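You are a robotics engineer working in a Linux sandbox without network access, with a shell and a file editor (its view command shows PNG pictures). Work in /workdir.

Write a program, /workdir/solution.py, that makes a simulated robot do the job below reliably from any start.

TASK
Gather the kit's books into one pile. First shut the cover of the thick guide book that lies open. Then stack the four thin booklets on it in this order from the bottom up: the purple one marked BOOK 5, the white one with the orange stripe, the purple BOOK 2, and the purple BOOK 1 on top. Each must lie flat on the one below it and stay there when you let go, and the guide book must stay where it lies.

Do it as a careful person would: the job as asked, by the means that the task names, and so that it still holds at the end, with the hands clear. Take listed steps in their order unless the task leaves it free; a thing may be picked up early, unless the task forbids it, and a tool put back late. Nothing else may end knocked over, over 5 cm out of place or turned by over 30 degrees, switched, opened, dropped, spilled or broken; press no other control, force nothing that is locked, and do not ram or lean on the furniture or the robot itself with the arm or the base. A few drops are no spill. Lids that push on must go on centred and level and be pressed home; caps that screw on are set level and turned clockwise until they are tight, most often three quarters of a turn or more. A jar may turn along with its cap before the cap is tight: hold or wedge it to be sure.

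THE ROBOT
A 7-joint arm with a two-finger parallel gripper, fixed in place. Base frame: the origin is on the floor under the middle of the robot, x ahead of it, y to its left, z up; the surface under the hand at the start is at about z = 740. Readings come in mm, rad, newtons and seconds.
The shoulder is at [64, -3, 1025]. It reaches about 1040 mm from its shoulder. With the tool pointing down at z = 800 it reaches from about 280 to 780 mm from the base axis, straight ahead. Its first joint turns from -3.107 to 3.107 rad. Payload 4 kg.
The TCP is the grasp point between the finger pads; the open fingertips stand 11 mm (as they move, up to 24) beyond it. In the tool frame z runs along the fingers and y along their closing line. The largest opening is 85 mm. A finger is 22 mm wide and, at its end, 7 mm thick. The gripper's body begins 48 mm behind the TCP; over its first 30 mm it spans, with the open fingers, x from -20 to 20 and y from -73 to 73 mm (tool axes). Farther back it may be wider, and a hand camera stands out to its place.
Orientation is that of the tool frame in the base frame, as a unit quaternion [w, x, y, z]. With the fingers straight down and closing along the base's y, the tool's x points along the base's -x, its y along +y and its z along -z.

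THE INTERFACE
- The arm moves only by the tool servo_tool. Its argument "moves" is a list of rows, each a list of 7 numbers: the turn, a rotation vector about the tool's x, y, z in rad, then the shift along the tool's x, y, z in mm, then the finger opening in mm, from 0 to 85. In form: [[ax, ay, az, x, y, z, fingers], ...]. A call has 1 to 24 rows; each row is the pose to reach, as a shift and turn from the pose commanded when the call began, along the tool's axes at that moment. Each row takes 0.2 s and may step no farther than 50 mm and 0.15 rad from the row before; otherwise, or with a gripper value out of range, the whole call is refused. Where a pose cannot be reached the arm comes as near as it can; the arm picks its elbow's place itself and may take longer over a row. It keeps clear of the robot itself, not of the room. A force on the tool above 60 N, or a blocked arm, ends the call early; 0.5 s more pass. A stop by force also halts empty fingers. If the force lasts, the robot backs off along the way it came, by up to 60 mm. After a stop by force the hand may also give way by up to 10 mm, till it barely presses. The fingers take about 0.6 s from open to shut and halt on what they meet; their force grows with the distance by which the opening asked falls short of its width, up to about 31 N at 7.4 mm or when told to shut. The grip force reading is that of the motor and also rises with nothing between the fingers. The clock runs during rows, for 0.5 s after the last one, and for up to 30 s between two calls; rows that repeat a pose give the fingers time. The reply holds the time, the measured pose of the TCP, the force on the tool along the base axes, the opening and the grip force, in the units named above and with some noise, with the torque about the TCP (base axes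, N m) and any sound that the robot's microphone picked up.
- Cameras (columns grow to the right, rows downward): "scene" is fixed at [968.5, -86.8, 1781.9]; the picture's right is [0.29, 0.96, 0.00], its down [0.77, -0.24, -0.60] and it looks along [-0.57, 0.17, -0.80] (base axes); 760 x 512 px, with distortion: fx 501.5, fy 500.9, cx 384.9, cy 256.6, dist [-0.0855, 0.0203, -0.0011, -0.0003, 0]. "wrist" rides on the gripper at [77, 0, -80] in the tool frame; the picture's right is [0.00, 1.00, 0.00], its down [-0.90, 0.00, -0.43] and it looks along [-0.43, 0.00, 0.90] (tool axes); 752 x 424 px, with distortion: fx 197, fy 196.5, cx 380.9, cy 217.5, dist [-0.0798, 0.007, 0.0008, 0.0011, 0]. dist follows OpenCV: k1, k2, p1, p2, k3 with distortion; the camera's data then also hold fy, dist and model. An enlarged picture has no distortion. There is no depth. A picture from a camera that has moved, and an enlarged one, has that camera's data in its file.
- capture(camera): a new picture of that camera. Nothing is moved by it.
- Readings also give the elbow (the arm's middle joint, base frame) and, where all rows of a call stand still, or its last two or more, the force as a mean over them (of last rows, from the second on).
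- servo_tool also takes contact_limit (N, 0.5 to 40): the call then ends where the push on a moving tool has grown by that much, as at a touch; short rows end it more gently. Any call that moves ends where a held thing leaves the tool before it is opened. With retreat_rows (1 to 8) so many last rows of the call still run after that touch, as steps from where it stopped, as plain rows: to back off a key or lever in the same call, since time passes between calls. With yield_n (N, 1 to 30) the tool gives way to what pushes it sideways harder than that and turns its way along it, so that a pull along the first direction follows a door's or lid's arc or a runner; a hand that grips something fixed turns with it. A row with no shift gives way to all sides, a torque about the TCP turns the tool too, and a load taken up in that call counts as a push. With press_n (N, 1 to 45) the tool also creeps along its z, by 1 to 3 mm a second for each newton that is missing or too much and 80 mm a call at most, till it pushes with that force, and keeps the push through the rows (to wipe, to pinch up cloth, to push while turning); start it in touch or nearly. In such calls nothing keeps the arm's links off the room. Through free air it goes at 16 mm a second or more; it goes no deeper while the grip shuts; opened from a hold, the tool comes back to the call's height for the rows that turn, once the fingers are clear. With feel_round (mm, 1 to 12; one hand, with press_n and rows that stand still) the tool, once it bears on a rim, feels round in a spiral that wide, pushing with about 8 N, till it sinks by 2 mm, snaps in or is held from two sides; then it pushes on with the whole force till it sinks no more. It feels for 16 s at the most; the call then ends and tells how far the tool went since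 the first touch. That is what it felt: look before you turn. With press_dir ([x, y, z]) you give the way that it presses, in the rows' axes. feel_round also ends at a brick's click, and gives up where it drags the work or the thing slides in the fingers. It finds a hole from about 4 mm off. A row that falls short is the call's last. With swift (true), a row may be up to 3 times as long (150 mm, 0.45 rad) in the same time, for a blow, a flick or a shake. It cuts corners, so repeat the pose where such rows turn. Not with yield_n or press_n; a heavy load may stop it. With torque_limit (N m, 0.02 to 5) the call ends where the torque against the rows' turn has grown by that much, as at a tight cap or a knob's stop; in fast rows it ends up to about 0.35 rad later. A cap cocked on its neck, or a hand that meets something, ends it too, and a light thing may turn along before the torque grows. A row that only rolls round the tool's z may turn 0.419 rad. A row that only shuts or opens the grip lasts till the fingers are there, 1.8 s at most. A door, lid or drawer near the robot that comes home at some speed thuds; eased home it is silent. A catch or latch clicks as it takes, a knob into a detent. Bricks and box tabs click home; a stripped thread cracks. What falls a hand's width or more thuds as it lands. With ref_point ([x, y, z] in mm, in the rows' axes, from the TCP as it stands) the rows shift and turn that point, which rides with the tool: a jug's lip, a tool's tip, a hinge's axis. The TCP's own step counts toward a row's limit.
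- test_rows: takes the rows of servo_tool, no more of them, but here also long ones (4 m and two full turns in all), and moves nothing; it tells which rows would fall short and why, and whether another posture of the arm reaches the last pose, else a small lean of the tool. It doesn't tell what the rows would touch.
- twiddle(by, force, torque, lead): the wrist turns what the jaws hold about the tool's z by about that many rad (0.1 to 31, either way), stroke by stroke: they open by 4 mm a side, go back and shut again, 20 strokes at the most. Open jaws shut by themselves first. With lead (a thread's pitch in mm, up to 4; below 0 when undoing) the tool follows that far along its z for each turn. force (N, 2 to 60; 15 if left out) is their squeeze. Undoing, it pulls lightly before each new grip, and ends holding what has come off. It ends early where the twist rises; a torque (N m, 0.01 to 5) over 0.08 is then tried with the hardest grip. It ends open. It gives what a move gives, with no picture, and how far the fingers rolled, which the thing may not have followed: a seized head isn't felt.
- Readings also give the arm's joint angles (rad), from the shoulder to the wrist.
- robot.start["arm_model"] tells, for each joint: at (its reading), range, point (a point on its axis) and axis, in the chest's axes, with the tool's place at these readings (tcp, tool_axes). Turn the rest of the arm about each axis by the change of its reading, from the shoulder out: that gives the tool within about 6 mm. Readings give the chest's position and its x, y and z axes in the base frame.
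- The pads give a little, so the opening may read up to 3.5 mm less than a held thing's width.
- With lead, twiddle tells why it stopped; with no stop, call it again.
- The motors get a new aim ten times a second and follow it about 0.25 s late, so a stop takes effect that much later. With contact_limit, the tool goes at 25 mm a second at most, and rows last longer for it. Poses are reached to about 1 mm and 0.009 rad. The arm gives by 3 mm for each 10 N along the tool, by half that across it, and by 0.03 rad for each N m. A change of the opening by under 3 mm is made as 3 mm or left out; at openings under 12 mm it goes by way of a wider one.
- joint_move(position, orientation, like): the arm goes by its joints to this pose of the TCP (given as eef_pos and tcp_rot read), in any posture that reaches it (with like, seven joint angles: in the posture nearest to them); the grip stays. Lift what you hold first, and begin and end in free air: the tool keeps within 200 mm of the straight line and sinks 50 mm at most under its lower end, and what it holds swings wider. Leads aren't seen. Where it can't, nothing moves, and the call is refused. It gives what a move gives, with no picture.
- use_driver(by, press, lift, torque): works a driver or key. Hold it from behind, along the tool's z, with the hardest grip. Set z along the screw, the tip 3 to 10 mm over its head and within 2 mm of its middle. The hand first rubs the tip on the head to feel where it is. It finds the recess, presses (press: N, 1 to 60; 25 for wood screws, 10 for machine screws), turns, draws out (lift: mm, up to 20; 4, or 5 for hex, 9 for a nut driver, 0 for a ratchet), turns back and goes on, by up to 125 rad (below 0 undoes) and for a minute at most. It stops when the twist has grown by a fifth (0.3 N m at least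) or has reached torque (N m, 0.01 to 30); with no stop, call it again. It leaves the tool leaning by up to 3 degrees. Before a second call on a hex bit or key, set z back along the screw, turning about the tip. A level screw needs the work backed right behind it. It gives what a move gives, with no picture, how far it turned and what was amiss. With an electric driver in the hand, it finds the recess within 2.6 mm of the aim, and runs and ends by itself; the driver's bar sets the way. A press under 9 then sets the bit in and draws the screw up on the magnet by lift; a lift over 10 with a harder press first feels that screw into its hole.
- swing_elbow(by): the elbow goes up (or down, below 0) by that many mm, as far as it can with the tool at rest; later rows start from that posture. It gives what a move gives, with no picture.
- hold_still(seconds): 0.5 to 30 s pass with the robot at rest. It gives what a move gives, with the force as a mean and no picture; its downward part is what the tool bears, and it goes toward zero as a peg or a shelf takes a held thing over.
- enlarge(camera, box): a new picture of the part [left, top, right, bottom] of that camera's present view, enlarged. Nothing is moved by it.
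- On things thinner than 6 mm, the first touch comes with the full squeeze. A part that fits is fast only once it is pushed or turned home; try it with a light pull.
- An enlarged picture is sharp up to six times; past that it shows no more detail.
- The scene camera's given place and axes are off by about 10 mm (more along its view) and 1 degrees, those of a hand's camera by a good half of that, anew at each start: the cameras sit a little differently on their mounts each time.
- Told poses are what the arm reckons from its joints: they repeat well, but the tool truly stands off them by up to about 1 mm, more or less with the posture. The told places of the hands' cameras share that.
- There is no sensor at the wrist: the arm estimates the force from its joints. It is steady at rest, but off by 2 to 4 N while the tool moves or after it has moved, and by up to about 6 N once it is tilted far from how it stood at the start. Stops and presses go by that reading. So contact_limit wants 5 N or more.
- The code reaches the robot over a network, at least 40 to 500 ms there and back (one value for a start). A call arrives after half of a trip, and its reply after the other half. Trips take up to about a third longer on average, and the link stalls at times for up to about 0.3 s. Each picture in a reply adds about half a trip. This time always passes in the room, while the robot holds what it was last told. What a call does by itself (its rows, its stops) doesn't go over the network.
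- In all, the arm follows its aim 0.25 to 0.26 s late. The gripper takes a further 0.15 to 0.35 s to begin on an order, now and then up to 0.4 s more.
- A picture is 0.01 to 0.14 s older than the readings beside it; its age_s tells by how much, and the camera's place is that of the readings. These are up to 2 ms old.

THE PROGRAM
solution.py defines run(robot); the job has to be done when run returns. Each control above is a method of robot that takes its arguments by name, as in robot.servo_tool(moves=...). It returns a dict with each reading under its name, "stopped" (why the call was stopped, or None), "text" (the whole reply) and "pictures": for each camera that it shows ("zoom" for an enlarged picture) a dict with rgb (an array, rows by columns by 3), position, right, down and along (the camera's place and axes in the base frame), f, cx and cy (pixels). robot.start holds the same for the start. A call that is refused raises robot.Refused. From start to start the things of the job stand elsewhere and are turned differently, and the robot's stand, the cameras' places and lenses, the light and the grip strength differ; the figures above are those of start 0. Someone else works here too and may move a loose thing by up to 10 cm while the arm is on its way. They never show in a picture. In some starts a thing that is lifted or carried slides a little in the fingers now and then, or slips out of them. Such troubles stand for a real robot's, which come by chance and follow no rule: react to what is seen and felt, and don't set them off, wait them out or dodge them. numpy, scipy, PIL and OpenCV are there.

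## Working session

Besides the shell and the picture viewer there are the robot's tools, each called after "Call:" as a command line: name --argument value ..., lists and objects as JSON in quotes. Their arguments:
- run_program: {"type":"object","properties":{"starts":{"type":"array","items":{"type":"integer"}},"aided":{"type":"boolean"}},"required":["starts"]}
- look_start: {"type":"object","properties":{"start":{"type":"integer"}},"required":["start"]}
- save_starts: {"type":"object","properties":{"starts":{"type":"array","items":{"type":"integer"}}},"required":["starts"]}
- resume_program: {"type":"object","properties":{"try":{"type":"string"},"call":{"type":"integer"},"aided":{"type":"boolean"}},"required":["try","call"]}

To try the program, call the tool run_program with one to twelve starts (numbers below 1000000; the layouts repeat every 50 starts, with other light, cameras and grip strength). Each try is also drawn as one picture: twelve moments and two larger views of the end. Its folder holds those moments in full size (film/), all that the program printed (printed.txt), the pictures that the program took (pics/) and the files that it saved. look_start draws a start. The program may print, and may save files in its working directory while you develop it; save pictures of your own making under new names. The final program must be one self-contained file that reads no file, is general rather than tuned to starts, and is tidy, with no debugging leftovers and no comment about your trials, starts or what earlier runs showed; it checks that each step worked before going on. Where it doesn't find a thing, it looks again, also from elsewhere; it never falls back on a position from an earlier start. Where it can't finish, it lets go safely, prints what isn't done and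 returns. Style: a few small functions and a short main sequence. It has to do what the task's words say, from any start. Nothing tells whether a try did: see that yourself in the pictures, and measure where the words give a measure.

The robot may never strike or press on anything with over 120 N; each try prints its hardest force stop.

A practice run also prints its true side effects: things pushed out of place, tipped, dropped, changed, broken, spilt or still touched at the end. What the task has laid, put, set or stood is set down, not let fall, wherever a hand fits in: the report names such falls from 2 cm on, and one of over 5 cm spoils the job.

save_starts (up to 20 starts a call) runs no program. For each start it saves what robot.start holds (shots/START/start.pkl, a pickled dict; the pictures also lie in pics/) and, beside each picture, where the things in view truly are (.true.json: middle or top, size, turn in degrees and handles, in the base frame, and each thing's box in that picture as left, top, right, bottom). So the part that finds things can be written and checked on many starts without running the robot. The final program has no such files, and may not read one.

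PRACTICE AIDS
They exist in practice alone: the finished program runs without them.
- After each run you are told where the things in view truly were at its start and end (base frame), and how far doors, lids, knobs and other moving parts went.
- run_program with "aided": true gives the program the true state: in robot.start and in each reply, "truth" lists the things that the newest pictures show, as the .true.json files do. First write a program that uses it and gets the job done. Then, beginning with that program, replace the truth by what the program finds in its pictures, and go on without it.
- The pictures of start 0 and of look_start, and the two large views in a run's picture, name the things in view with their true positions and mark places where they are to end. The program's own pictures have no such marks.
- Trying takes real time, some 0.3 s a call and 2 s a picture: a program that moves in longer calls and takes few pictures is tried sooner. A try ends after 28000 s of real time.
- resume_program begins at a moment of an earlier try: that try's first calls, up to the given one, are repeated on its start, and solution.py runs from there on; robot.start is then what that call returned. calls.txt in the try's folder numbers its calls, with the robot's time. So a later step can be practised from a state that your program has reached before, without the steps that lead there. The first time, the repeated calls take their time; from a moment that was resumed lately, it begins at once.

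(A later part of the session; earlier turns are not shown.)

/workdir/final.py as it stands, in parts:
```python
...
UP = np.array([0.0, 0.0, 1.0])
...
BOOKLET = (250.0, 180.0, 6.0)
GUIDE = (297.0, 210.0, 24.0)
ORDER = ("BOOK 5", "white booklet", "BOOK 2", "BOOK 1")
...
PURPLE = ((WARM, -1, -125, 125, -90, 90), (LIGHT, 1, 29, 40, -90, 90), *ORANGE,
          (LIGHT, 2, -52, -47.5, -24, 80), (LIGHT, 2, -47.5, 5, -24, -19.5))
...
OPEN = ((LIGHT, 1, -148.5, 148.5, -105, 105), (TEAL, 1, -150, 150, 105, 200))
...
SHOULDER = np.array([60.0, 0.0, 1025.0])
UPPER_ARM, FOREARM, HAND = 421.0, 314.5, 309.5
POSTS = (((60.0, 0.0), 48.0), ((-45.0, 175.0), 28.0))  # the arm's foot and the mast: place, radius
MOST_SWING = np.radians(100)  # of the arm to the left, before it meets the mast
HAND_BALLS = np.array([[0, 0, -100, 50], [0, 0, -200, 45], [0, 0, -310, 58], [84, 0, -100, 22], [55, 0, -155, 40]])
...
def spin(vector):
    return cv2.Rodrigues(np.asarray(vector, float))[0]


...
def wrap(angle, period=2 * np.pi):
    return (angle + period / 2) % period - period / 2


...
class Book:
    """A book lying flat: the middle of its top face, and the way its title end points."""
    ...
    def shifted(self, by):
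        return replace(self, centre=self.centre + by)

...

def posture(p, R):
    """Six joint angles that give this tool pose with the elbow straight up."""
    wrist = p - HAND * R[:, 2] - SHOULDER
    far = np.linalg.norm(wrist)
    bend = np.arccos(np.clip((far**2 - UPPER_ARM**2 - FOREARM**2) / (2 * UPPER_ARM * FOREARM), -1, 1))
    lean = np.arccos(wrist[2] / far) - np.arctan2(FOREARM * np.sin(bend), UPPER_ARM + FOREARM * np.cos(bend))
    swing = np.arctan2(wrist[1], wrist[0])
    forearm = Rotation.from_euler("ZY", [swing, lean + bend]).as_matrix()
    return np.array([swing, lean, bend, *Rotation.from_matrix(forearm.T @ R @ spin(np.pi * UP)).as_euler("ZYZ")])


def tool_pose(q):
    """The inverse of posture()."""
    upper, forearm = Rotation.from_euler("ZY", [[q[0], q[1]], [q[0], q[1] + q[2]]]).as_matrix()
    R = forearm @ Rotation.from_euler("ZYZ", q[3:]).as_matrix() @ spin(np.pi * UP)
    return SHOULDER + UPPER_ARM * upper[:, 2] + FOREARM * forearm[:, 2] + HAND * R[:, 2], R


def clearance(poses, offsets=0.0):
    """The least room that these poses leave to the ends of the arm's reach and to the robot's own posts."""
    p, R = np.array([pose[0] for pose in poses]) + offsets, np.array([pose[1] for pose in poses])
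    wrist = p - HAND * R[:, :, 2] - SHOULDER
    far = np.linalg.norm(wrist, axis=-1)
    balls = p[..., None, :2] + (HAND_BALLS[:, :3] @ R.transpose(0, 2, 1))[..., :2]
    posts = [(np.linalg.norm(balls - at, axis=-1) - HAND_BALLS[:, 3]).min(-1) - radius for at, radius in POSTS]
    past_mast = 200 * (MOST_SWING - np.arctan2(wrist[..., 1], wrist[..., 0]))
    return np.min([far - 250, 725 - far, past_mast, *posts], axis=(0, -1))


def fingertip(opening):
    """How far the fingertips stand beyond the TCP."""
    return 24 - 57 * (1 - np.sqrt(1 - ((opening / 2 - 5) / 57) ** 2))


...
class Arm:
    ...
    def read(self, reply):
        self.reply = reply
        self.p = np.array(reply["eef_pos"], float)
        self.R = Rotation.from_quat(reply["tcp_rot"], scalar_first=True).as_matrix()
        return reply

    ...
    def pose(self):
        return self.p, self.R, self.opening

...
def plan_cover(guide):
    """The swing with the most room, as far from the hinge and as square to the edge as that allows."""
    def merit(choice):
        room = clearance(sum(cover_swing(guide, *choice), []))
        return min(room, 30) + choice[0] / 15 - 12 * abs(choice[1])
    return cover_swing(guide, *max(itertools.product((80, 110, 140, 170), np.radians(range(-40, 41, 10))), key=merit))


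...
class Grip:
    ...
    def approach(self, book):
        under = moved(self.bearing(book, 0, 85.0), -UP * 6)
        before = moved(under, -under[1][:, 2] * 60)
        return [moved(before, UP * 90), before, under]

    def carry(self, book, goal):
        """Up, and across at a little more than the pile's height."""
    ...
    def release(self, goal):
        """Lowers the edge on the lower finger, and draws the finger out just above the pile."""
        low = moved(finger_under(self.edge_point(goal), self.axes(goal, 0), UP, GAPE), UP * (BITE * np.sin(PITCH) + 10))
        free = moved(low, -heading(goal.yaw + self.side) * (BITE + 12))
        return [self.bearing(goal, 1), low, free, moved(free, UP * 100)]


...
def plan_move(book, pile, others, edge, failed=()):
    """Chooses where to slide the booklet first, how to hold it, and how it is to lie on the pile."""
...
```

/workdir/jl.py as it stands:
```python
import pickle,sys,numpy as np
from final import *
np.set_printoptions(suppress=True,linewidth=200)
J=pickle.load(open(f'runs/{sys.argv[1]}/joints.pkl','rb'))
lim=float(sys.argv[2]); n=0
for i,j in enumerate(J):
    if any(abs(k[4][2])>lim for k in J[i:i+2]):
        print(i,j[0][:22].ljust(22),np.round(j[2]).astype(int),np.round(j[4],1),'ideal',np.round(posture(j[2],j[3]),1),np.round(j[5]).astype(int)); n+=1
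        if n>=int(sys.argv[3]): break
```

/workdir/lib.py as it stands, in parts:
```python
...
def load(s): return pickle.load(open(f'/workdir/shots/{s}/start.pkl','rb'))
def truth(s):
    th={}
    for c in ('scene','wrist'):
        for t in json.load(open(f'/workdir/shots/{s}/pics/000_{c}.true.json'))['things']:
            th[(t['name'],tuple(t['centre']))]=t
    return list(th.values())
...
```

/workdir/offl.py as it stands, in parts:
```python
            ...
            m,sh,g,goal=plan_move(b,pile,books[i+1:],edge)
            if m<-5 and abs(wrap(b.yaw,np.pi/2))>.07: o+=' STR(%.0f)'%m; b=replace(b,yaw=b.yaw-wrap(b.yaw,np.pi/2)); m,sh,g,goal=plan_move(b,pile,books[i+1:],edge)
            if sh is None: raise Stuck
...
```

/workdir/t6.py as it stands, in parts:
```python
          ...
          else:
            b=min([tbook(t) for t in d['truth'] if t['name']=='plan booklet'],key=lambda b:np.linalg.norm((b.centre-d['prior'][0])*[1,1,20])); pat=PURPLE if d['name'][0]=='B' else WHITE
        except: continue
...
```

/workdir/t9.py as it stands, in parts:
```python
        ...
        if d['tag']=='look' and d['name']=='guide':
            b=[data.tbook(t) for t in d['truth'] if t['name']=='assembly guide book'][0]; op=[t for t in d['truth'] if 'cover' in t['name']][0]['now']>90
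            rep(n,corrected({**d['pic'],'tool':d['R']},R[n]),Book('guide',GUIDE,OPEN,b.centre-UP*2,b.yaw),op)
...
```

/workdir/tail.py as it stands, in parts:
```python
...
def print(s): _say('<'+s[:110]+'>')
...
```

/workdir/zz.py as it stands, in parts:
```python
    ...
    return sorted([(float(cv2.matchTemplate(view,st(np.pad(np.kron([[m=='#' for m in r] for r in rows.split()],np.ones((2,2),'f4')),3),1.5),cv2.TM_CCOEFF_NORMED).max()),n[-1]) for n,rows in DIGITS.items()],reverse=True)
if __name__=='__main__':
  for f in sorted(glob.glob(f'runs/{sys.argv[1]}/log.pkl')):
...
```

```bash
cd /workdir && python jl.py 030_start29 1.2 60; cat runs/030_start29/printed.txt
```

```text
10 travel<view_from       [ 444 -505  984] [-0.4  0.8  1.   1.2 -0.7  1.3  0.5] ideal [-0.9  0.6  1.2 -0.   1.1  0. ] [ 330 -140 1316]
11 travel<shut_guide      [ 288 -349  907] [ 0.5  1.1  1.3  2.4 -0.2  0.   0.5] ideal [-0.3  0.6  2.4 -1.6  1.   1.3] [ 385  181 1222]
32 take<lift_over         [ 357 -294  818] [-1.2  1.3  0.2  1.4 -0.9  1.8 -2.1] ideal [-1.3  1.3  1.4  0.8  1.7  2.2] [ 190 -380 1151]
33 lift_over<g            [ 519 -455  865] [-1.5  2.2 -1.7  2.1  0.2 -1.5 -2.9] ideal [-0.7  1.   2.2 -2.9  1.4  1.8] [  88 -351  794]
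34 lay<lift_over          [ 520 -454  842] [-1.5  2.2 -1.7  2.1  0.3 -1.5 -3. ] ideal [-0.7  1.1  2.1 -2.9  1.5  1.8] [  75 -343  781]
35 lay<lift_over          [ 520 -454  842] [-1.5  2.2 -1.7  2.1  0.3 -1.5 -3. ] ideal [-0.7  1.1  2.1 -2.9  1.4  1.8] [  79 -343  781]
36 withdraw<lay           [ 528 -450  806] [-1.4  2.  -1.8  2.  -0.2 -1.7 -2.8] ideal [-0.6  0.9  2.  -2.8  0.9  1.5] [ 116 -376  844]
37 withdraw<lay           [ 536 -410  805] [-1.3  2.  -1.8  2.1 -0.1 -1.8 -2.8] ideal [-0.5  0.9  2.1 -2.7  1.   1.5] [ 147 -368  840]
38 withdraw<lay           [ 538 -410  906] [-1.2  1.9 -2.   2.1 -0.4 -1.9 -2.8] ideal [-0.5  0.7  2.1 -2.6  0.7  1.4] [ 181 -388  914]
39 travel<view_from       [ 346 -576  977] [-0.7  2.  -3.1  1.6  1.  -2.  -2.2] ideal [-0.7  0.7  1.6 -1.3  0.9  0.7] [ 334 -271  856]
40 withdraw<rise          [ 347 -577  998] [-0.7  1.9 -3.1  1.6  1.  -2.1 -2.2] ideal [-0.7  0.6  1.6 -1.3  0.9  0.6] [ 339 -276  872]
41 withdraw<rise          [ 348 -578 1019] [-0.7  1.9 -3.1  1.6  1.  -2.1 -2.1] ideal [-0.7  0.6  1.6 -1.3  1.   0.6] [ 345 -278  887]
42 withdraw<rise          [ 348 -581 1040] [-0.7  1.9 -3.1  1.5  1.  -2.1 -2.1] ideal [-0.7  0.6  1.5 -1.2  1.   0.5] [ 349 -282  905]
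76 take<lift_over         [ 362 -271  818] [-1.3  1.2  0.2  1.6 -1.   1.7 -2. ] ideal [-1.4  1.2  1.6  0.9  1.6  2.1] [ 161 -379 1178]
77 lift_over<g            [ 520 -454  875] [-1.4  2.1 -1.7  2.1  0.2 -1.6 -3. ] ideal [-0.7  1.   2.2 -2.9  1.4  1.8] [  93 -360  809]
78 lay<lift_over          [ 519 -455  854] [-1.5  2.2 -1.7  2.1  0.2 -1.5 -3. ] ideal [-0.7  1.1  2.1 -2.9  1.4  1.8] [  78 -350  792]
79 lay<lift_over          [ 520 -453  854] [-1.5  2.2 -1.7  2.1  0.2 -1.5 -3. ] ideal [-0.7  1.1  2.1 -2.9  1.4  1.8] [  84 -350  791]
80 withdraw<lay           [ 528 -450  818] [-1.4  2.  -1.8  2.  -0.2 -1.7 -2.8] ideal [-0.6  0.9  2.1 -2.8  0.9  1.5] [ 118 -381  856]
81 withdraw<lay           [ 537 -411  818] [-1.3  2.  -1.8  2.1 -0.2 -1.8 -2.8] ideal [-0.5  0.9  2.1 -2.7  0.9  1.5] [ 150 -375  855]
82 withdraw<lay           [ 536 -411  917] [-1.2  1.8 -2.   2.1 -0.4 -1.9 -2.8] ideal [-0.5  0.6  2.1 -2.6  0.7  1.3] [ 183 -391  929]
83 travel<view_from       [ 449 -542  980] [-1.3  1.6 -1.9  1.8 -0.3 -2.  -3.1] ideal [-0.6  0.6  1.9 -2.   0.8  1. ] [ 155 -409  999]
84 withdraw<rise          [ 450 -541 1130] [-1.3  1.4 -2.   1.7 -0.6 -2.  -2.9] ideal [-0.6  0.4  1.7 -1.5  0.7  0.4] [ 163 -397 1122]
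105 take<lift_over         [ 358 -275  819] [-1.3  1.2  0.1  1.5 -0.9  1.7 -2.1] ideal [-1.4  1.2  1.5  0.9  1.6  2.1] [ 169 -381 1168]
106 lift_over<g            [ 520 -455  880] [-1.4  2.1 -1.7  2.1  0.2 -1.6 -3. ] ideal [-0.7  1.   2.2 -2.9  1.3  1.8] [  92 -364  816]
107 lay<lift_over          [ 520 -454  861] [-1.5  2.1 -1.7  2.1  0.2 -1.5 -3. ] ideal [-0.7  1.   2.1 -2.9  1.4  1.8] [  84 -355  800]
108 lay<lift_over          [ 519 -454  860] [-1.5  2.2 -1.7  2.1  0.2 -1.5 -3. ] ideal [-0.7  1.   2.2 -2.9  1.4  1.8] [  82 -355  799]
109 withdraw<lay           [ 529 -450  824] [-1.4  2.  -1.8  2.  -0.2 -1.7 -2.8] ideal [-0.6  0.9  2.1 -2.8  0.9  1.5] [ 120 -383  861]
110 withdraw<lay           [ 537 -411  823] [-1.3  2.  -1.8  2.1 -0.2 -1.8 -2.8] ideal [-0.5  0.9  2.1 -2.7  0.9  1.5] [ 151 -376  860]
111 withdraw<lay           [ 537 -411  924] [-1.2  1.8 -2.   2.1 -0.4 -1.9 -2.8] ideal [-0.5  0.6  2.1 -2.6  0.7  1.3] [ 184 -392  935]
112 travel<view_from       [ 450 -540  984] [-1.3  1.6 -1.9  1.8 -0.3 -2.1 -3.1] ideal [-0.6  0.6  1.9 -2.   0.8  1. ] [ 157 -409 1002]
113 withdraw<rise          [ 451 -540 1135] [-1.3  1.3 -2.   1.6 -0.6 -2.  -2.9] ideal [-0.6  0.4  1.7 -1.5  0.7  0.4] [ 164 -395 1126]
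n7 edge 383.6 err[-3 -4 -2] [-2 2 0] [0 -2 -0] 
5: [-2 0 0] slide -26 -30 [0 0 5] lift a0 s48 t-107 [-2 -4 0^] 
t: [0 0 0] slide -57 -240 [2 6 11] lift a0 s-5 t-30 [14 -2 0^] 
2: [0 0 0] slide -26 -520 [4 5 -4] lift a0 s48 t-98 [3 4 1^] 
1: [0 0 0] slide -26 -710 [4 208 6] slideR -4 -200 [2 6 -3] lift a0 s48 t-105 [-2 -6 1^] <The guide is shut and the four booklets are stacked on it.> t416 elbow 781 j3 3.1
```

```bash
cd /workdir && cat > jl2.py <<'EOF'
import pickle,sys,glob,numpy as np
from final import *
np.set_printoptions(suppress=True,linewidth=200)
for d in sorted(glob.glob('runs/'+sys.argv[1])):
    try: J=pickle.load(open(d+'/joints.pkl','rb'))
    except Exception as e: continue
    o=d[5:]+' '
    for i,j in enumerate(J):
        if j[0].startswith('lift_over'):
            a=posture(J[i-1][2],J[i-1][3]); b=posture(j[2],j[3])
            o+=' | tw %.1f>%.1f tip %.1f j3 %.1f j5 %.1f el %.0f'%(a[3],b[3],b[4],j[4][2],j[4][4],j[5][2])
    print(o)
EOF
python jl2.py '0[23][0789]_*'; ls runs/028_start19
```

```text
030_start29  | tw 0.8>-2.9 tip 1.4 j3 -1.7 j5 0.2 el 794 | tw 1.4>1.9 tip 1.1 j3 -0.6 j5 -1.7 el 1193 | tw 0.9>-2.9 tip 1.4 j3 -1.7 j5 0.2 el 809 | tw 0.9>-2.9 tip 1.3 j3 -1.7 j5 0.2 el 816
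030_start33  | tw -0.9>-0.8 tip 2.0 j3 0.6 j5 0.4 el 1081 | tw 0.9>0.8 tip 1.7 j3 0.2 j5 -0.9 el 1208 | tw 0.9>0.8 tip 1.8 j3 -0.1 j5 -0.8 el 1202 | tw 0.9>0.8 tip 1.7 j3 -0.3 j5 -0.7 el 1220
030_start34  | tw 0.8>0.7 tip 1.7 j3 0.3 j5 -0.9 el 1214 | tw -0.7>-0.6 tip 1.8 j3 0.0 j5 0.6 el 1173 | tw -0.8>-0.6 tip 2.0 j3 0.1 j5 0.6 el 1155 | tw 0.8>0.7 tip 1.7 j3 0.3 j5 -0.9 el 1226
calls.txt
film
film.png
log.pkl
pics
printed.txt
solution.py
```

```bash
cd /workdir && cat > offl2.py <<'EOF'
import time,sys
from final import *
import lib
from multiprocessing import Pool
def world(T):
    g=[t for t in T if t['name']=='assembly guide book'][0]
    guide=Book('guide',GUIDE,OPEN,np.array([*g['centre'][:2],764.]),np.radians(g['yaw'])+np.pi/2)
    B=sorted([t for t in T if t['name']=='plan booklet'],key=lambda t:t['centre'][1])
    books=[Book(n,BOOKLET,PURPLE,np.array([*t['centre'][:2],746.]),np.radians(t['yaw'])-np.pi/2) for n,t in zip(ORDER,B)]
    xs=[b.centre[0] for b in books if b.centre[0] in (390,440,490) and abs(wrap(b.yaw-np.pi))<1e-3]
    return guide,books,xs[-1]-110
def ext(poses):
    q=np.array([posture(*p[:2]) for p in poses])
    return np.abs(np.unwrap(q[:,3])).max(), q[:,4].max(), q[:,2].max(), q[:,1].max()
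def one(s):
    guide,books,edge=world(lib.truth(s))
    t0=time.time()
    cp=sum(plan_cover(guide),[])
    o=f'{s} e{edge:.0f} cov m{clearance(cp):.0f} tw%.1f tip%.1f |'%ext(cp)[:2]
    pile=guide
    for i,b in enumerate(books):
        try:
            m,sh,g,goal=plan_move(b,pile,books[i+1:],edge)
            if m<-5 and abs(wrap(b.yaw,np.pi/2))>.07: o+=' STR(%.0f)'%m; b=replace(b,yaw=b.yaw-wrap(b.yaw,np.pi/2)); m,sh,g,goal=plan_move(b,pile,books[i+1:],edge)
            if sh is None: raise Stuck
            th=b.shifted(sh)
            P=[*g.approach(th), *g.carry(th, goal), *g.release(goal)]
            room = clearance(P)
            o+=f" g{np.degrees(g.slant):.0f} t{np.degrees(goal.yaw-b.yaw):.0f}{'X' if abs(wrap(goal.yaw - pile.yaw, np.pi)) > 1 else ''} m{room:.0f} M{m:.0f} tw%.1f tip%.1f|"%ext(P)[:2]
        except Stuck: o+=' NONE |'
        pile=pile.shifted(UP*6)
    return o+' %.0fs'%(time.time()-t0)
if __name__=='__main__':
    with Pool(4) as p:
        for o in p.imap(one,[int(a) for a in sys.argv[1:]] or range(40)): print(o,flush=True)
EOF
nproc; OMP_NUM_THREADS=1 python offl2.py
```

```text
2
0 e280 cov m34 tw0.9 tip1.5 | STR(-19) g-48 t-89 m25 M3 tw1.1 tip1.7| g-48 t-89 m25 M3 tw1.1 tip1.7| g-48 t-89 m25 M3 tw1.1 tip1.7| g-48 t-89 m25 M3 tw1.1 tip1.7| 14s
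1 e330 cov m40 tw1.5 tip1.4 | g48 t-2 m43 M3 tw1.2 tip1.7| STR(-19) g48 t0 m39 M3 tw1.2 tip1.7| g48 t0 m43 M3 tw1.2 tip1.7| g48 t0 m43 M3 tw1.2 tip1.7| 14s
2 e380 cov m42 tw1.1 tip1.3 | g48 t-0 m9 M-18 tw1.6 tip1.7| g-5 t-91 m25 M4 tw1.8 tip1.4| g-5 t-91 m25 M4 tw1.8 tip1.5| g-5 t-91 m25 M4 tw1.8 tip1.5| 11s
3 e330 cov m40 tw1.5 tip1.4 | STR(-22) g-48 t-90 m31 M1 tw1.3 tip2.1| g48 t0 m43 M3 tw1.2 tip1.7| g48 t0 m43 M3 tw1.2 tip1.7| g48 t0 m43 M3 tw1.2 tip1.7| 11s
4 e380 cov m43 tw1.8 tip1.2 | g35 t0 m26 M6 tw1.6 tip1.5| g48 t3 m51 M5 tw1.4 tip1.7| g48 t1 m68 M5 tw1.3 tip1.7| g35 t0 m26 M6 tw1.6 tip1.5| 10s
5 e330 cov m40 tw1.5 tip1.4 | g48 t0 m43 M3 tw1.2 tip1.7| g-35 t-92 m26 M3 tw1.4 tip1.7| g48 t0 m43 M3 tw1.2 tip1.7| g48 t0 m43 M3 tw1.2 tip1.7| 10s
6 e330 cov m40 tw1.5 tip1.4 | g48 t0 m43 M3 tw1.2 tip1.7| g48 t-5 m28 M5 tw1.3 tip1.6| g48 t0 m43 M3 tw1.2 tip1.7| g48 t0 m43 M3 tw1.2 tip1.7| 10s
7 e380 cov m34 tw1.1 tip1.6 | g48 t12 m32 M-2 tw1.5 tip2.0| g-5 t-78 m25 M4 tw1.8 tip1.3| g-5 t-78 m25 M4 tw1.8 tip1.3| g-5 t-78 m25 M4 tw1.8 tip1.3| 10s
8 e380 cov m37 tw1.6 tip1.3 | STR(-35) g-48 t-90 m29 M3 tw1.5 tip2.1| g48 t0 m34 M5 tw1.5 tip1.6| g48 t0 m34 M5 tw1.5 tip1.6| g48 t0 m34 M5 tw1.5 tip1.6| 14s
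9 e380 cov m43 tw1.8 tip1.2 | g-35 t-89 m9 M-17 tw1.6 tip2.0| g35 t0 m26 M6 tw1.6 tip1.5| g35 t0 m26 M6 tw1.6 tip1.5| g35 t0 m26 M6 tw1.6 tip1.5| 11s
10 e280 cov m36 tw1.5 tip1.3 | g48 t0 m35 M3 tw1.1 tip1.7| g48 t0 m33 M3 tw1.1 tip1.7| g48 t0 m35 M3 tw1.1 tip1.7| g48 t0 m35 M3 tw1.1 tip1.7| 10s
11 e330 cov m30 tw1.4 tip1.5 | g48 t-8 m26 M3 tw1.3 tip1.6| g48 t-11 m28 M3 tw1.3 tip1.6| g48 t0 m23 M-0 tw1.3 tip1.7| g48 t0 m23 M-0 tw1.3 tip1.7| 11s
12 e280 cov m39 tw1.3 tip1.4 | g35 t-1 m29 M5 tw1.1 tip1.7| g-48 t-80 m26 M2 tw1.1 tip1.7| g-48 t-82 m25 M1 tw1.1 tip1.7| g-48 t-82 m25 M1 tw1.1 tip1.7| 11s
13 e280 cov m31 tw1.0 tip1.5 | g-35 t-78 m25 M4 tw1.1 tip1.6| g-48 t-91 m25 M2 tw1.1 tip1.8| g-48 t-91 m25 M2 tw1.1 tip1.8| g-48 t-93 m25 M-1 tw0.8 tip1.8| 11s
14 e380 cov m37 tw1.6 tip1.3 | g-48 t-92 m13 M-8 tw1.6 tip2.1| g48 t0 m34 M5 tw1.5 tip1.6| g48 t0 m34 M5 tw1.5 tip1.6| g48 t0 m34 M5 tw1.5 tip1.6| 10s
15 e330 cov m40 tw1.5 tip1.4 | g48 t0 m35 M3 tw1.3 tip1.7| g48 t0 m43 M3 tw1.2 tip1.7| g48 t0 m43 M3 tw1.2 tip1.7| g48 t0 m43 M3 tw1.2 tip1.7| 11s
16 e330 cov m30 tw1.4 tip1.5 | g48 t0 m23 M-0 tw1.3 tip1.6| g-35 t-86 m26 M5 tw1.4 tip1.8| g48 t0 m23 M-0 tw1.3 tip1.7| g48 t0 m23 M-0 tw1.3 tip1.7| 9s
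17 e280 cov m36 tw1.5 tip1.3 | STR(-39) g-48 t-90 m25 M1 tw1.1 tip1.9| g48 t0 m35 M3 tw1.1 tip1.7| g48 t0 m35 M3 tw1.1 tip1.7| g48 t0 m35 M3 tw1.1 tip1.7| 12s
18 e280 cov m53 tw1.4 tip1.3 | g48 t0 m51 M5 tw1.0 tip1.8| STR(-11) g-48 t-90 m25 M2 tw1.1 tip1.8| g48 t0 m51 M5 tw1.0 tip1.8| g48 t4 m46 M3 tw1.0 tip1.8| 12s
19 e380 cov m40 tw1.3 tip1.4 | g-48 t-92 m25 M2 tw1.5 tip2.1| g-20 t-99 m26 M2 tw1.7 tip1.6| g-5 t-94 m25 M2 tw1.8 tip1.4| g-5 t-94 m25 M2 tw1.8 tip1.4| 9s
20 e330 cov m40 tw1.5 tip1.4 | g-48 t-90 m28 M1 tw1.3 tip2.1| g48 t0 m43 M3 tw1.2 tip1.7| g48 t0 m43 M3 tw1.2 tip1.7| g48 t0 m43 M3 tw1.2 tip1.7| 11s
21 e280 cov m36 tw1.5 tip1.3 | STR(-36) g48 t0 m33 M3 tw1.1 tip1.7| g48 t0 m35 M3 tw1.1 tip1.7| g48 t0 m35 M3 tw1.1 tip1.7| g48 t0 m35 M3 tw1.1 tip1.7| 13s
22 e380 cov m43 tw1.8 tip1.2 | g48 t8 m36 M3 tw1.5 tip1.8| g35 t0 m26 M6 tw1.6 tip1.5| g35 t0 m26 M6 tw1.6 tip1.5| g35 t0 m26 M6 tw1.6 tip1.5| 12s
23 e330 cov m30 tw1.4 tip1.5 | g48 t0 m23 M-0 tw1.3 tip1.6| g48 t-6 m35 M1 tw1.2 tip1.7| g48 t0 m23 M-0 tw1.3 tip1.7| g48 t0 m23 M-0 tw1.3 tip1.7| 11s
24 e330 cov m32 tw1.3 tip1.3 | g48 t1 m61 M1 tw1.1 tip1.9| g-35 t-86 m29 M2 tw1.4 tip1.6| g-35 t-86 m29 M2 tw1.4 tip1.7| g-35 t-86 m29 M2 tw1.4 tip1.7| 11s
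25 e280 cov m37 tw1.2 tip1.5 | g48 t-4 m24 M0 tw1.1 tip1.7| g48 t0 m15 M-9 tw1.2 tip1.7| g48 t0 m15 M-9 tw1.2 tip1.7| g48 t0 m15 M-9 tw1.2 tip1.7| 11s
26 e330 cov m40 tw1.5 tip1.4 | g48 t0 m43 M3 tw1.2 tip1.7| STR(-35) g48 t0 m35 M3 tw1.3 tip1.7| g48 t0 m43 M3 tw1.2 tip1.7| g48 t0 m43 M3 tw1.2 tip1.7| 12s
27 e280 cov m52 tw0.8 tip1.4 | g-48 t-88 m25 M4 tw1.1 tip1.9| g-48 t-91 m25 M-0 tw0.7 tip1.9| g-48 t-88 m25 M4 tw1.1 tip1.9| g-48 t-94 m24 M-4 tw0.9 tip2.0| 10s
28 e380 cov m37 tw1.6 tip1.3 | g-35 t-77 m30 M5 tw1.5 tip1.8| g48 t0 m34 M5 tw1.5 tip1.6| g48 t0 m34 M5 tw1.5 tip1.6| g48 t0 m34 M5 tw1.5 tip1.6| 9s
29 e380 cov m50 tw1.9 tip1.2 | g48 t-102 m54 M4 tw3.7 tip1.7| g5 t-19 m72 M7 tw1.6 tip1.3| g48 t-102 m50 M4 tw3.7 tip1.7| g48 t-102 m49 M4 tw3.7 tip1.7| 9s
30 e280 cov m53 tw1.4 tip1.3 | STR(-36) g-48 t-90 m25 M-3 tw1.1 tip2.0| g48 t0 m51 M5 tw1.0 tip1.8| g48 t0 m51 M5 tw1.0 tip1.8| g48 t0 m51 M5 tw1.0 tip1.8| 9s
31 e330 cov m35 tw0.9 tip1.6 | STR(-38) g-48 t-102 m28 M3 tw1.3 tip2.1| g-35 t-100 m29 M3 tw1.4 tip1.9| g-35 t-102 m29 M3 tw1.4 tip1.9| g-35 t-102 m29 M3 tw1.4 tip1.9| 9s
32 e330 cov m40 tw1.5 tip1.4 | g48 t5 m26 M1 tw1.3 tip1.7| g48 t0 m43 M3 tw1.2 tip1.7| g48 t0 m43 M3 tw1.2 tip1.7| g48 t0 m43 M3 tw1.2 tip1.7| 8s
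33 e330 cov m40 tw1.5 tip1.4 | STR(-22) g-48 t-90 m29 M1 tw1.3 tip2.1| g48 t0 m43 M3 tw1.2 tip1.7| g48 t0 m43 M3 tw1.2 tip1.7| g48 t0 m43 M3 tw1.2 tip1.7| 11s
34 e280 cov m37 tw1.2 tip1.5 | g48 t0 m15 M-9 tw1.2 tip1.7| g-48 t-93 m25 M-0 tw0.7 tip1.8| g48 t0 m15 M-9 tw1.2 tip1.7| g48 t0 m15 M-9 tw1.2 tip1.7| 8s
35 e280 cov m36 tw1.5 tip1.3 | STR(-36) g48 t0 m26 M3 tw1.1 tip1.7| g48 t0 m35 M3 tw1.1 tip1.7| g48 t0 m35 M3 tw1.1 tip1.7| g48 t0 m35 M3 tw1.1 tip1.7| 11s
36 e280 cov m36 tw1.5 tip1.3 | STR(-35) g48 t0 m33 M3 tw1.1 tip1.7| g48 t0 m35 M3 tw1.1 tip1.7| g48 t0 m35 M3 tw1.1 tip1.7| g48 t0 m35 M3 tw1.1 tip1.7| 11s
37 e280 cov m36 tw1.5 tip1.3 | STR(-39) g-48 t-90 m25 M1 tw1.1 tip1.9| g48 t0 m35 M3 tw1.1 tip1.7| g48 t0 m35 M3 tw1.1 tip1.7| g48 t0 m35 M3 tw1.1 tip1.7| 9s
38 e330 cov m47 tw1.6 tip1.3 | g48 t0 m62 M5 tw1.1 tip1.7| g48 t6 m46 M3 tw1.3 tip1.8| g48 t0 m62 M5 tw1.1 tip1.7| g48 t0 m62 M5 tw1.1 tip1.8| 8s
39 e280 cov m35 tw0.9 tip1.4 | STR(-10) g-48 t-89 m25 M4 tw1.1 tip1.9| g-48 t-89 m25 M4 tw1.1 tip1.9| g-48 t-89 m25 M4 tw1.1 tip1.9| g-48 t-89 m25 M4 tw1.1 tip1.9| 7s
```

```bash
cd /workdir && cp final.py final_v1.py && python - <<'EOF'
s=open('final.py').read()
old=s[s.index('def posture(p, R):'):s.index('def tool_pose(q):')]
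new='''def reach_angles(wrist):
    """The arm's swing, its lean and the elbow's bend that bring the wrist this far from the shoulder, elbow up."""
    far = np.linalg.norm(wrist, axis=-1)
    bend = np.arccos(np.clip((far**2 - UPPER_ARM**2 - FOREARM**2) / (2 * UPPER_ARM * FOREARM), -1, 1))
    lean = np.arccos(wrist[..., 2] / far) - np.arctan2(FOREARM * np.sin(bend), UPPER_ARM + FOREARM * np.cos(bend))
    return np.arctan2(wrist[..., 1], wrist[..., 0]), lean, bend


def posture(p, R):
    """Six joint angles that give this tool pose with the elbow straight up."""
    swing, lean, bend = reach_angles(p - HAND * R[:, 2] - SHOULDER)
    forearm = Rotation.from_euler("ZY", [swing, lean + bend]).as_matrix()
    return np.array([swing, lean, bend, *Rotation.from_matrix(forearm.T @ R @ spin(np.pi * UP)).as_euler("ZYZ")])


'''
s=s.replace(old,new)
old=s[s.index('def clearance(poses'):s.index('def fingertip(')]
new='''def clearance(poses, offsets=0.0):
    """The least room that these poses leave to the robot's own posts and to the ends of the arm's reach and twist."""
    p, R = np.array([pose[0] for pose in poses]) + offsets, np.array([pose[1] for pose in poses])
    wrist = p - HAND * R[:, :, 2] - SHOULDER
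    far, (swing, lean, bend) = np.linalg.norm(wrist, axis=-1), reach_angles(wrist)
    balls = p[..., None, :2] + (HAND_BALLS[:, :3] @ R.transpose(0, 2, 1))[..., :2]
    posts = [(np.linalg.norm(balls - at, axis=-1) - HAND_BALLS[:, 3]).min(-1) - radius for at, radius in POSTS]
    x, y, z = R[:, :, 2].T
    cocked_back = z * np.sin(lean + bend) - (x * np.cos(swing) + y * np.sin(swing)) * np.cos(lean + bend)
    return np.min([far - 250, 725 - far, 200 * (MOST_SWING - swing), 150 * (0.6 - cocked_back), *posts], axis=(0, -1))


'''
s=s.replace(old,new)
open('final.py','w').write(s)
EOF
OMP_NUM_THREADS=1 python offl2.py 29 2 4 7 9 19 38 22
```

```text
29 e380 cov m50 tw1.9 tip1.2 | g5 t-12X m65 M-32 tw1.7 tip1.3| g5 t-19 m72 M7 tw1.6 tip1.3| g-20 t-102 m27 M-1 tw1.7 tip1.6| g-20 t-102 m27 M-1 tw1.7 tip1.6| 12s
2 e380 cov m42 tw1.1 tip1.3 | g48 t-0 m9 M-18 tw1.6 tip1.7| g-5 t-91 m25 M4 tw1.8 tip1.4| g-5 t-91 m25 M4 tw1.8 tip1.5| g-5 t-91 m25 M4 tw1.8 tip1.5| 11s
4 e380 cov m43 tw1.8 tip1.2 | g35 t0 m26 M6 tw1.6 tip1.5| g48 t3 m51 M5 tw1.4 tip1.7| g48 t1 m68 M5 tw1.3 tip1.7| g35 t0 m26 M6 tw1.6 tip1.5| 11s
7 e380 cov m34 tw1.1 tip1.6 | g48 t12 m32 M-2 tw1.5 tip2.0| g-5 t-78 m25 M4 tw1.8 tip1.3| g-5 t-78 m25 M4 tw1.8 tip1.3| g-5 t-78 m25 M4 tw1.8 tip1.3| 10s
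9 e380 cov m43 tw1.8 tip1.2 | g-35 t-89 m9 M-17 tw1.6 tip2.0| g35 t0 m26 M6 tw1.6 tip1.5| g35 t0 m26 M6 tw1.6 tip1.5| g35 t0 m26 M6 tw1.6 tip1.5| 11s
19 e380 cov m40 tw1.3 tip1.4 | g-48 t-92 m25 M2 tw1.5 tip2.1| g-20 t-99 m26 M2 tw1.7 tip1.6| g-5 t-94 m25 M2 tw1.8 tip1.4| g-5 t-94 m25 M2 tw1.8 tip1.4| 11s
38 e330 cov m47 tw1.6 tip1.3 | g48 t0 m62 M5 tw1.1 tip1.7| g48 t6 m46 M3 tw1.3 tip1.8| g48 t0 m62 M5 tw1.1 tip1.7| g48 t0 m62 M5 tw1.1 tip1.8| 11s
22 e380 cov m43 tw1.8 tip1.2 | g48 t8 m36 M3 tw1.5 tip1.8| g35 t0 m26 M6 tw1.6 tip1.5| g35 t0 m26 M6 tw1.6 tip1.5| g35 t0 m26 M6 tw1.6 tip1.5| 10s
```

```bash
cd /workdir && cat > jl3.py <<'EOF'
import pickle,sys,glob,numpy as np
from final import *
np.set_printoptions(suppress=True,linewidth=200)
for d in sorted(glob.glob('runs/'+sys.argv[1])):
    try: J=pickle.load(open(d+'/joints.pkl','rb'))
    except Exception as e: continue
    o=d[5:]+' '
    v=[]; w=[]
    for i,j in enumerate(J):
        q=posture(j[2],j[3]); sag=SHOULDER[2]+UPPER_ARM*np.cos(q[1])-j[5][2]
        (v if j[0].startswith('travel<view') else w).append(sag)
    print(o,'view',np.sort(v)[-4:].round(),'other',np.sort(w)[-4:].round())
EOF
python jl3.py '03*'; cat final.py tail.py > solution.py
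```

```text
030_start29  view [ 44. 363. 363. 498.] other [451. 468. 480. 490.]
030_start33  view [38. 41. 43. 46.] other [ 84.  92.  95. 121.]
030_start34  view [ 2.  2.  4. 12.] other [62. 63. 73. 76.]
```

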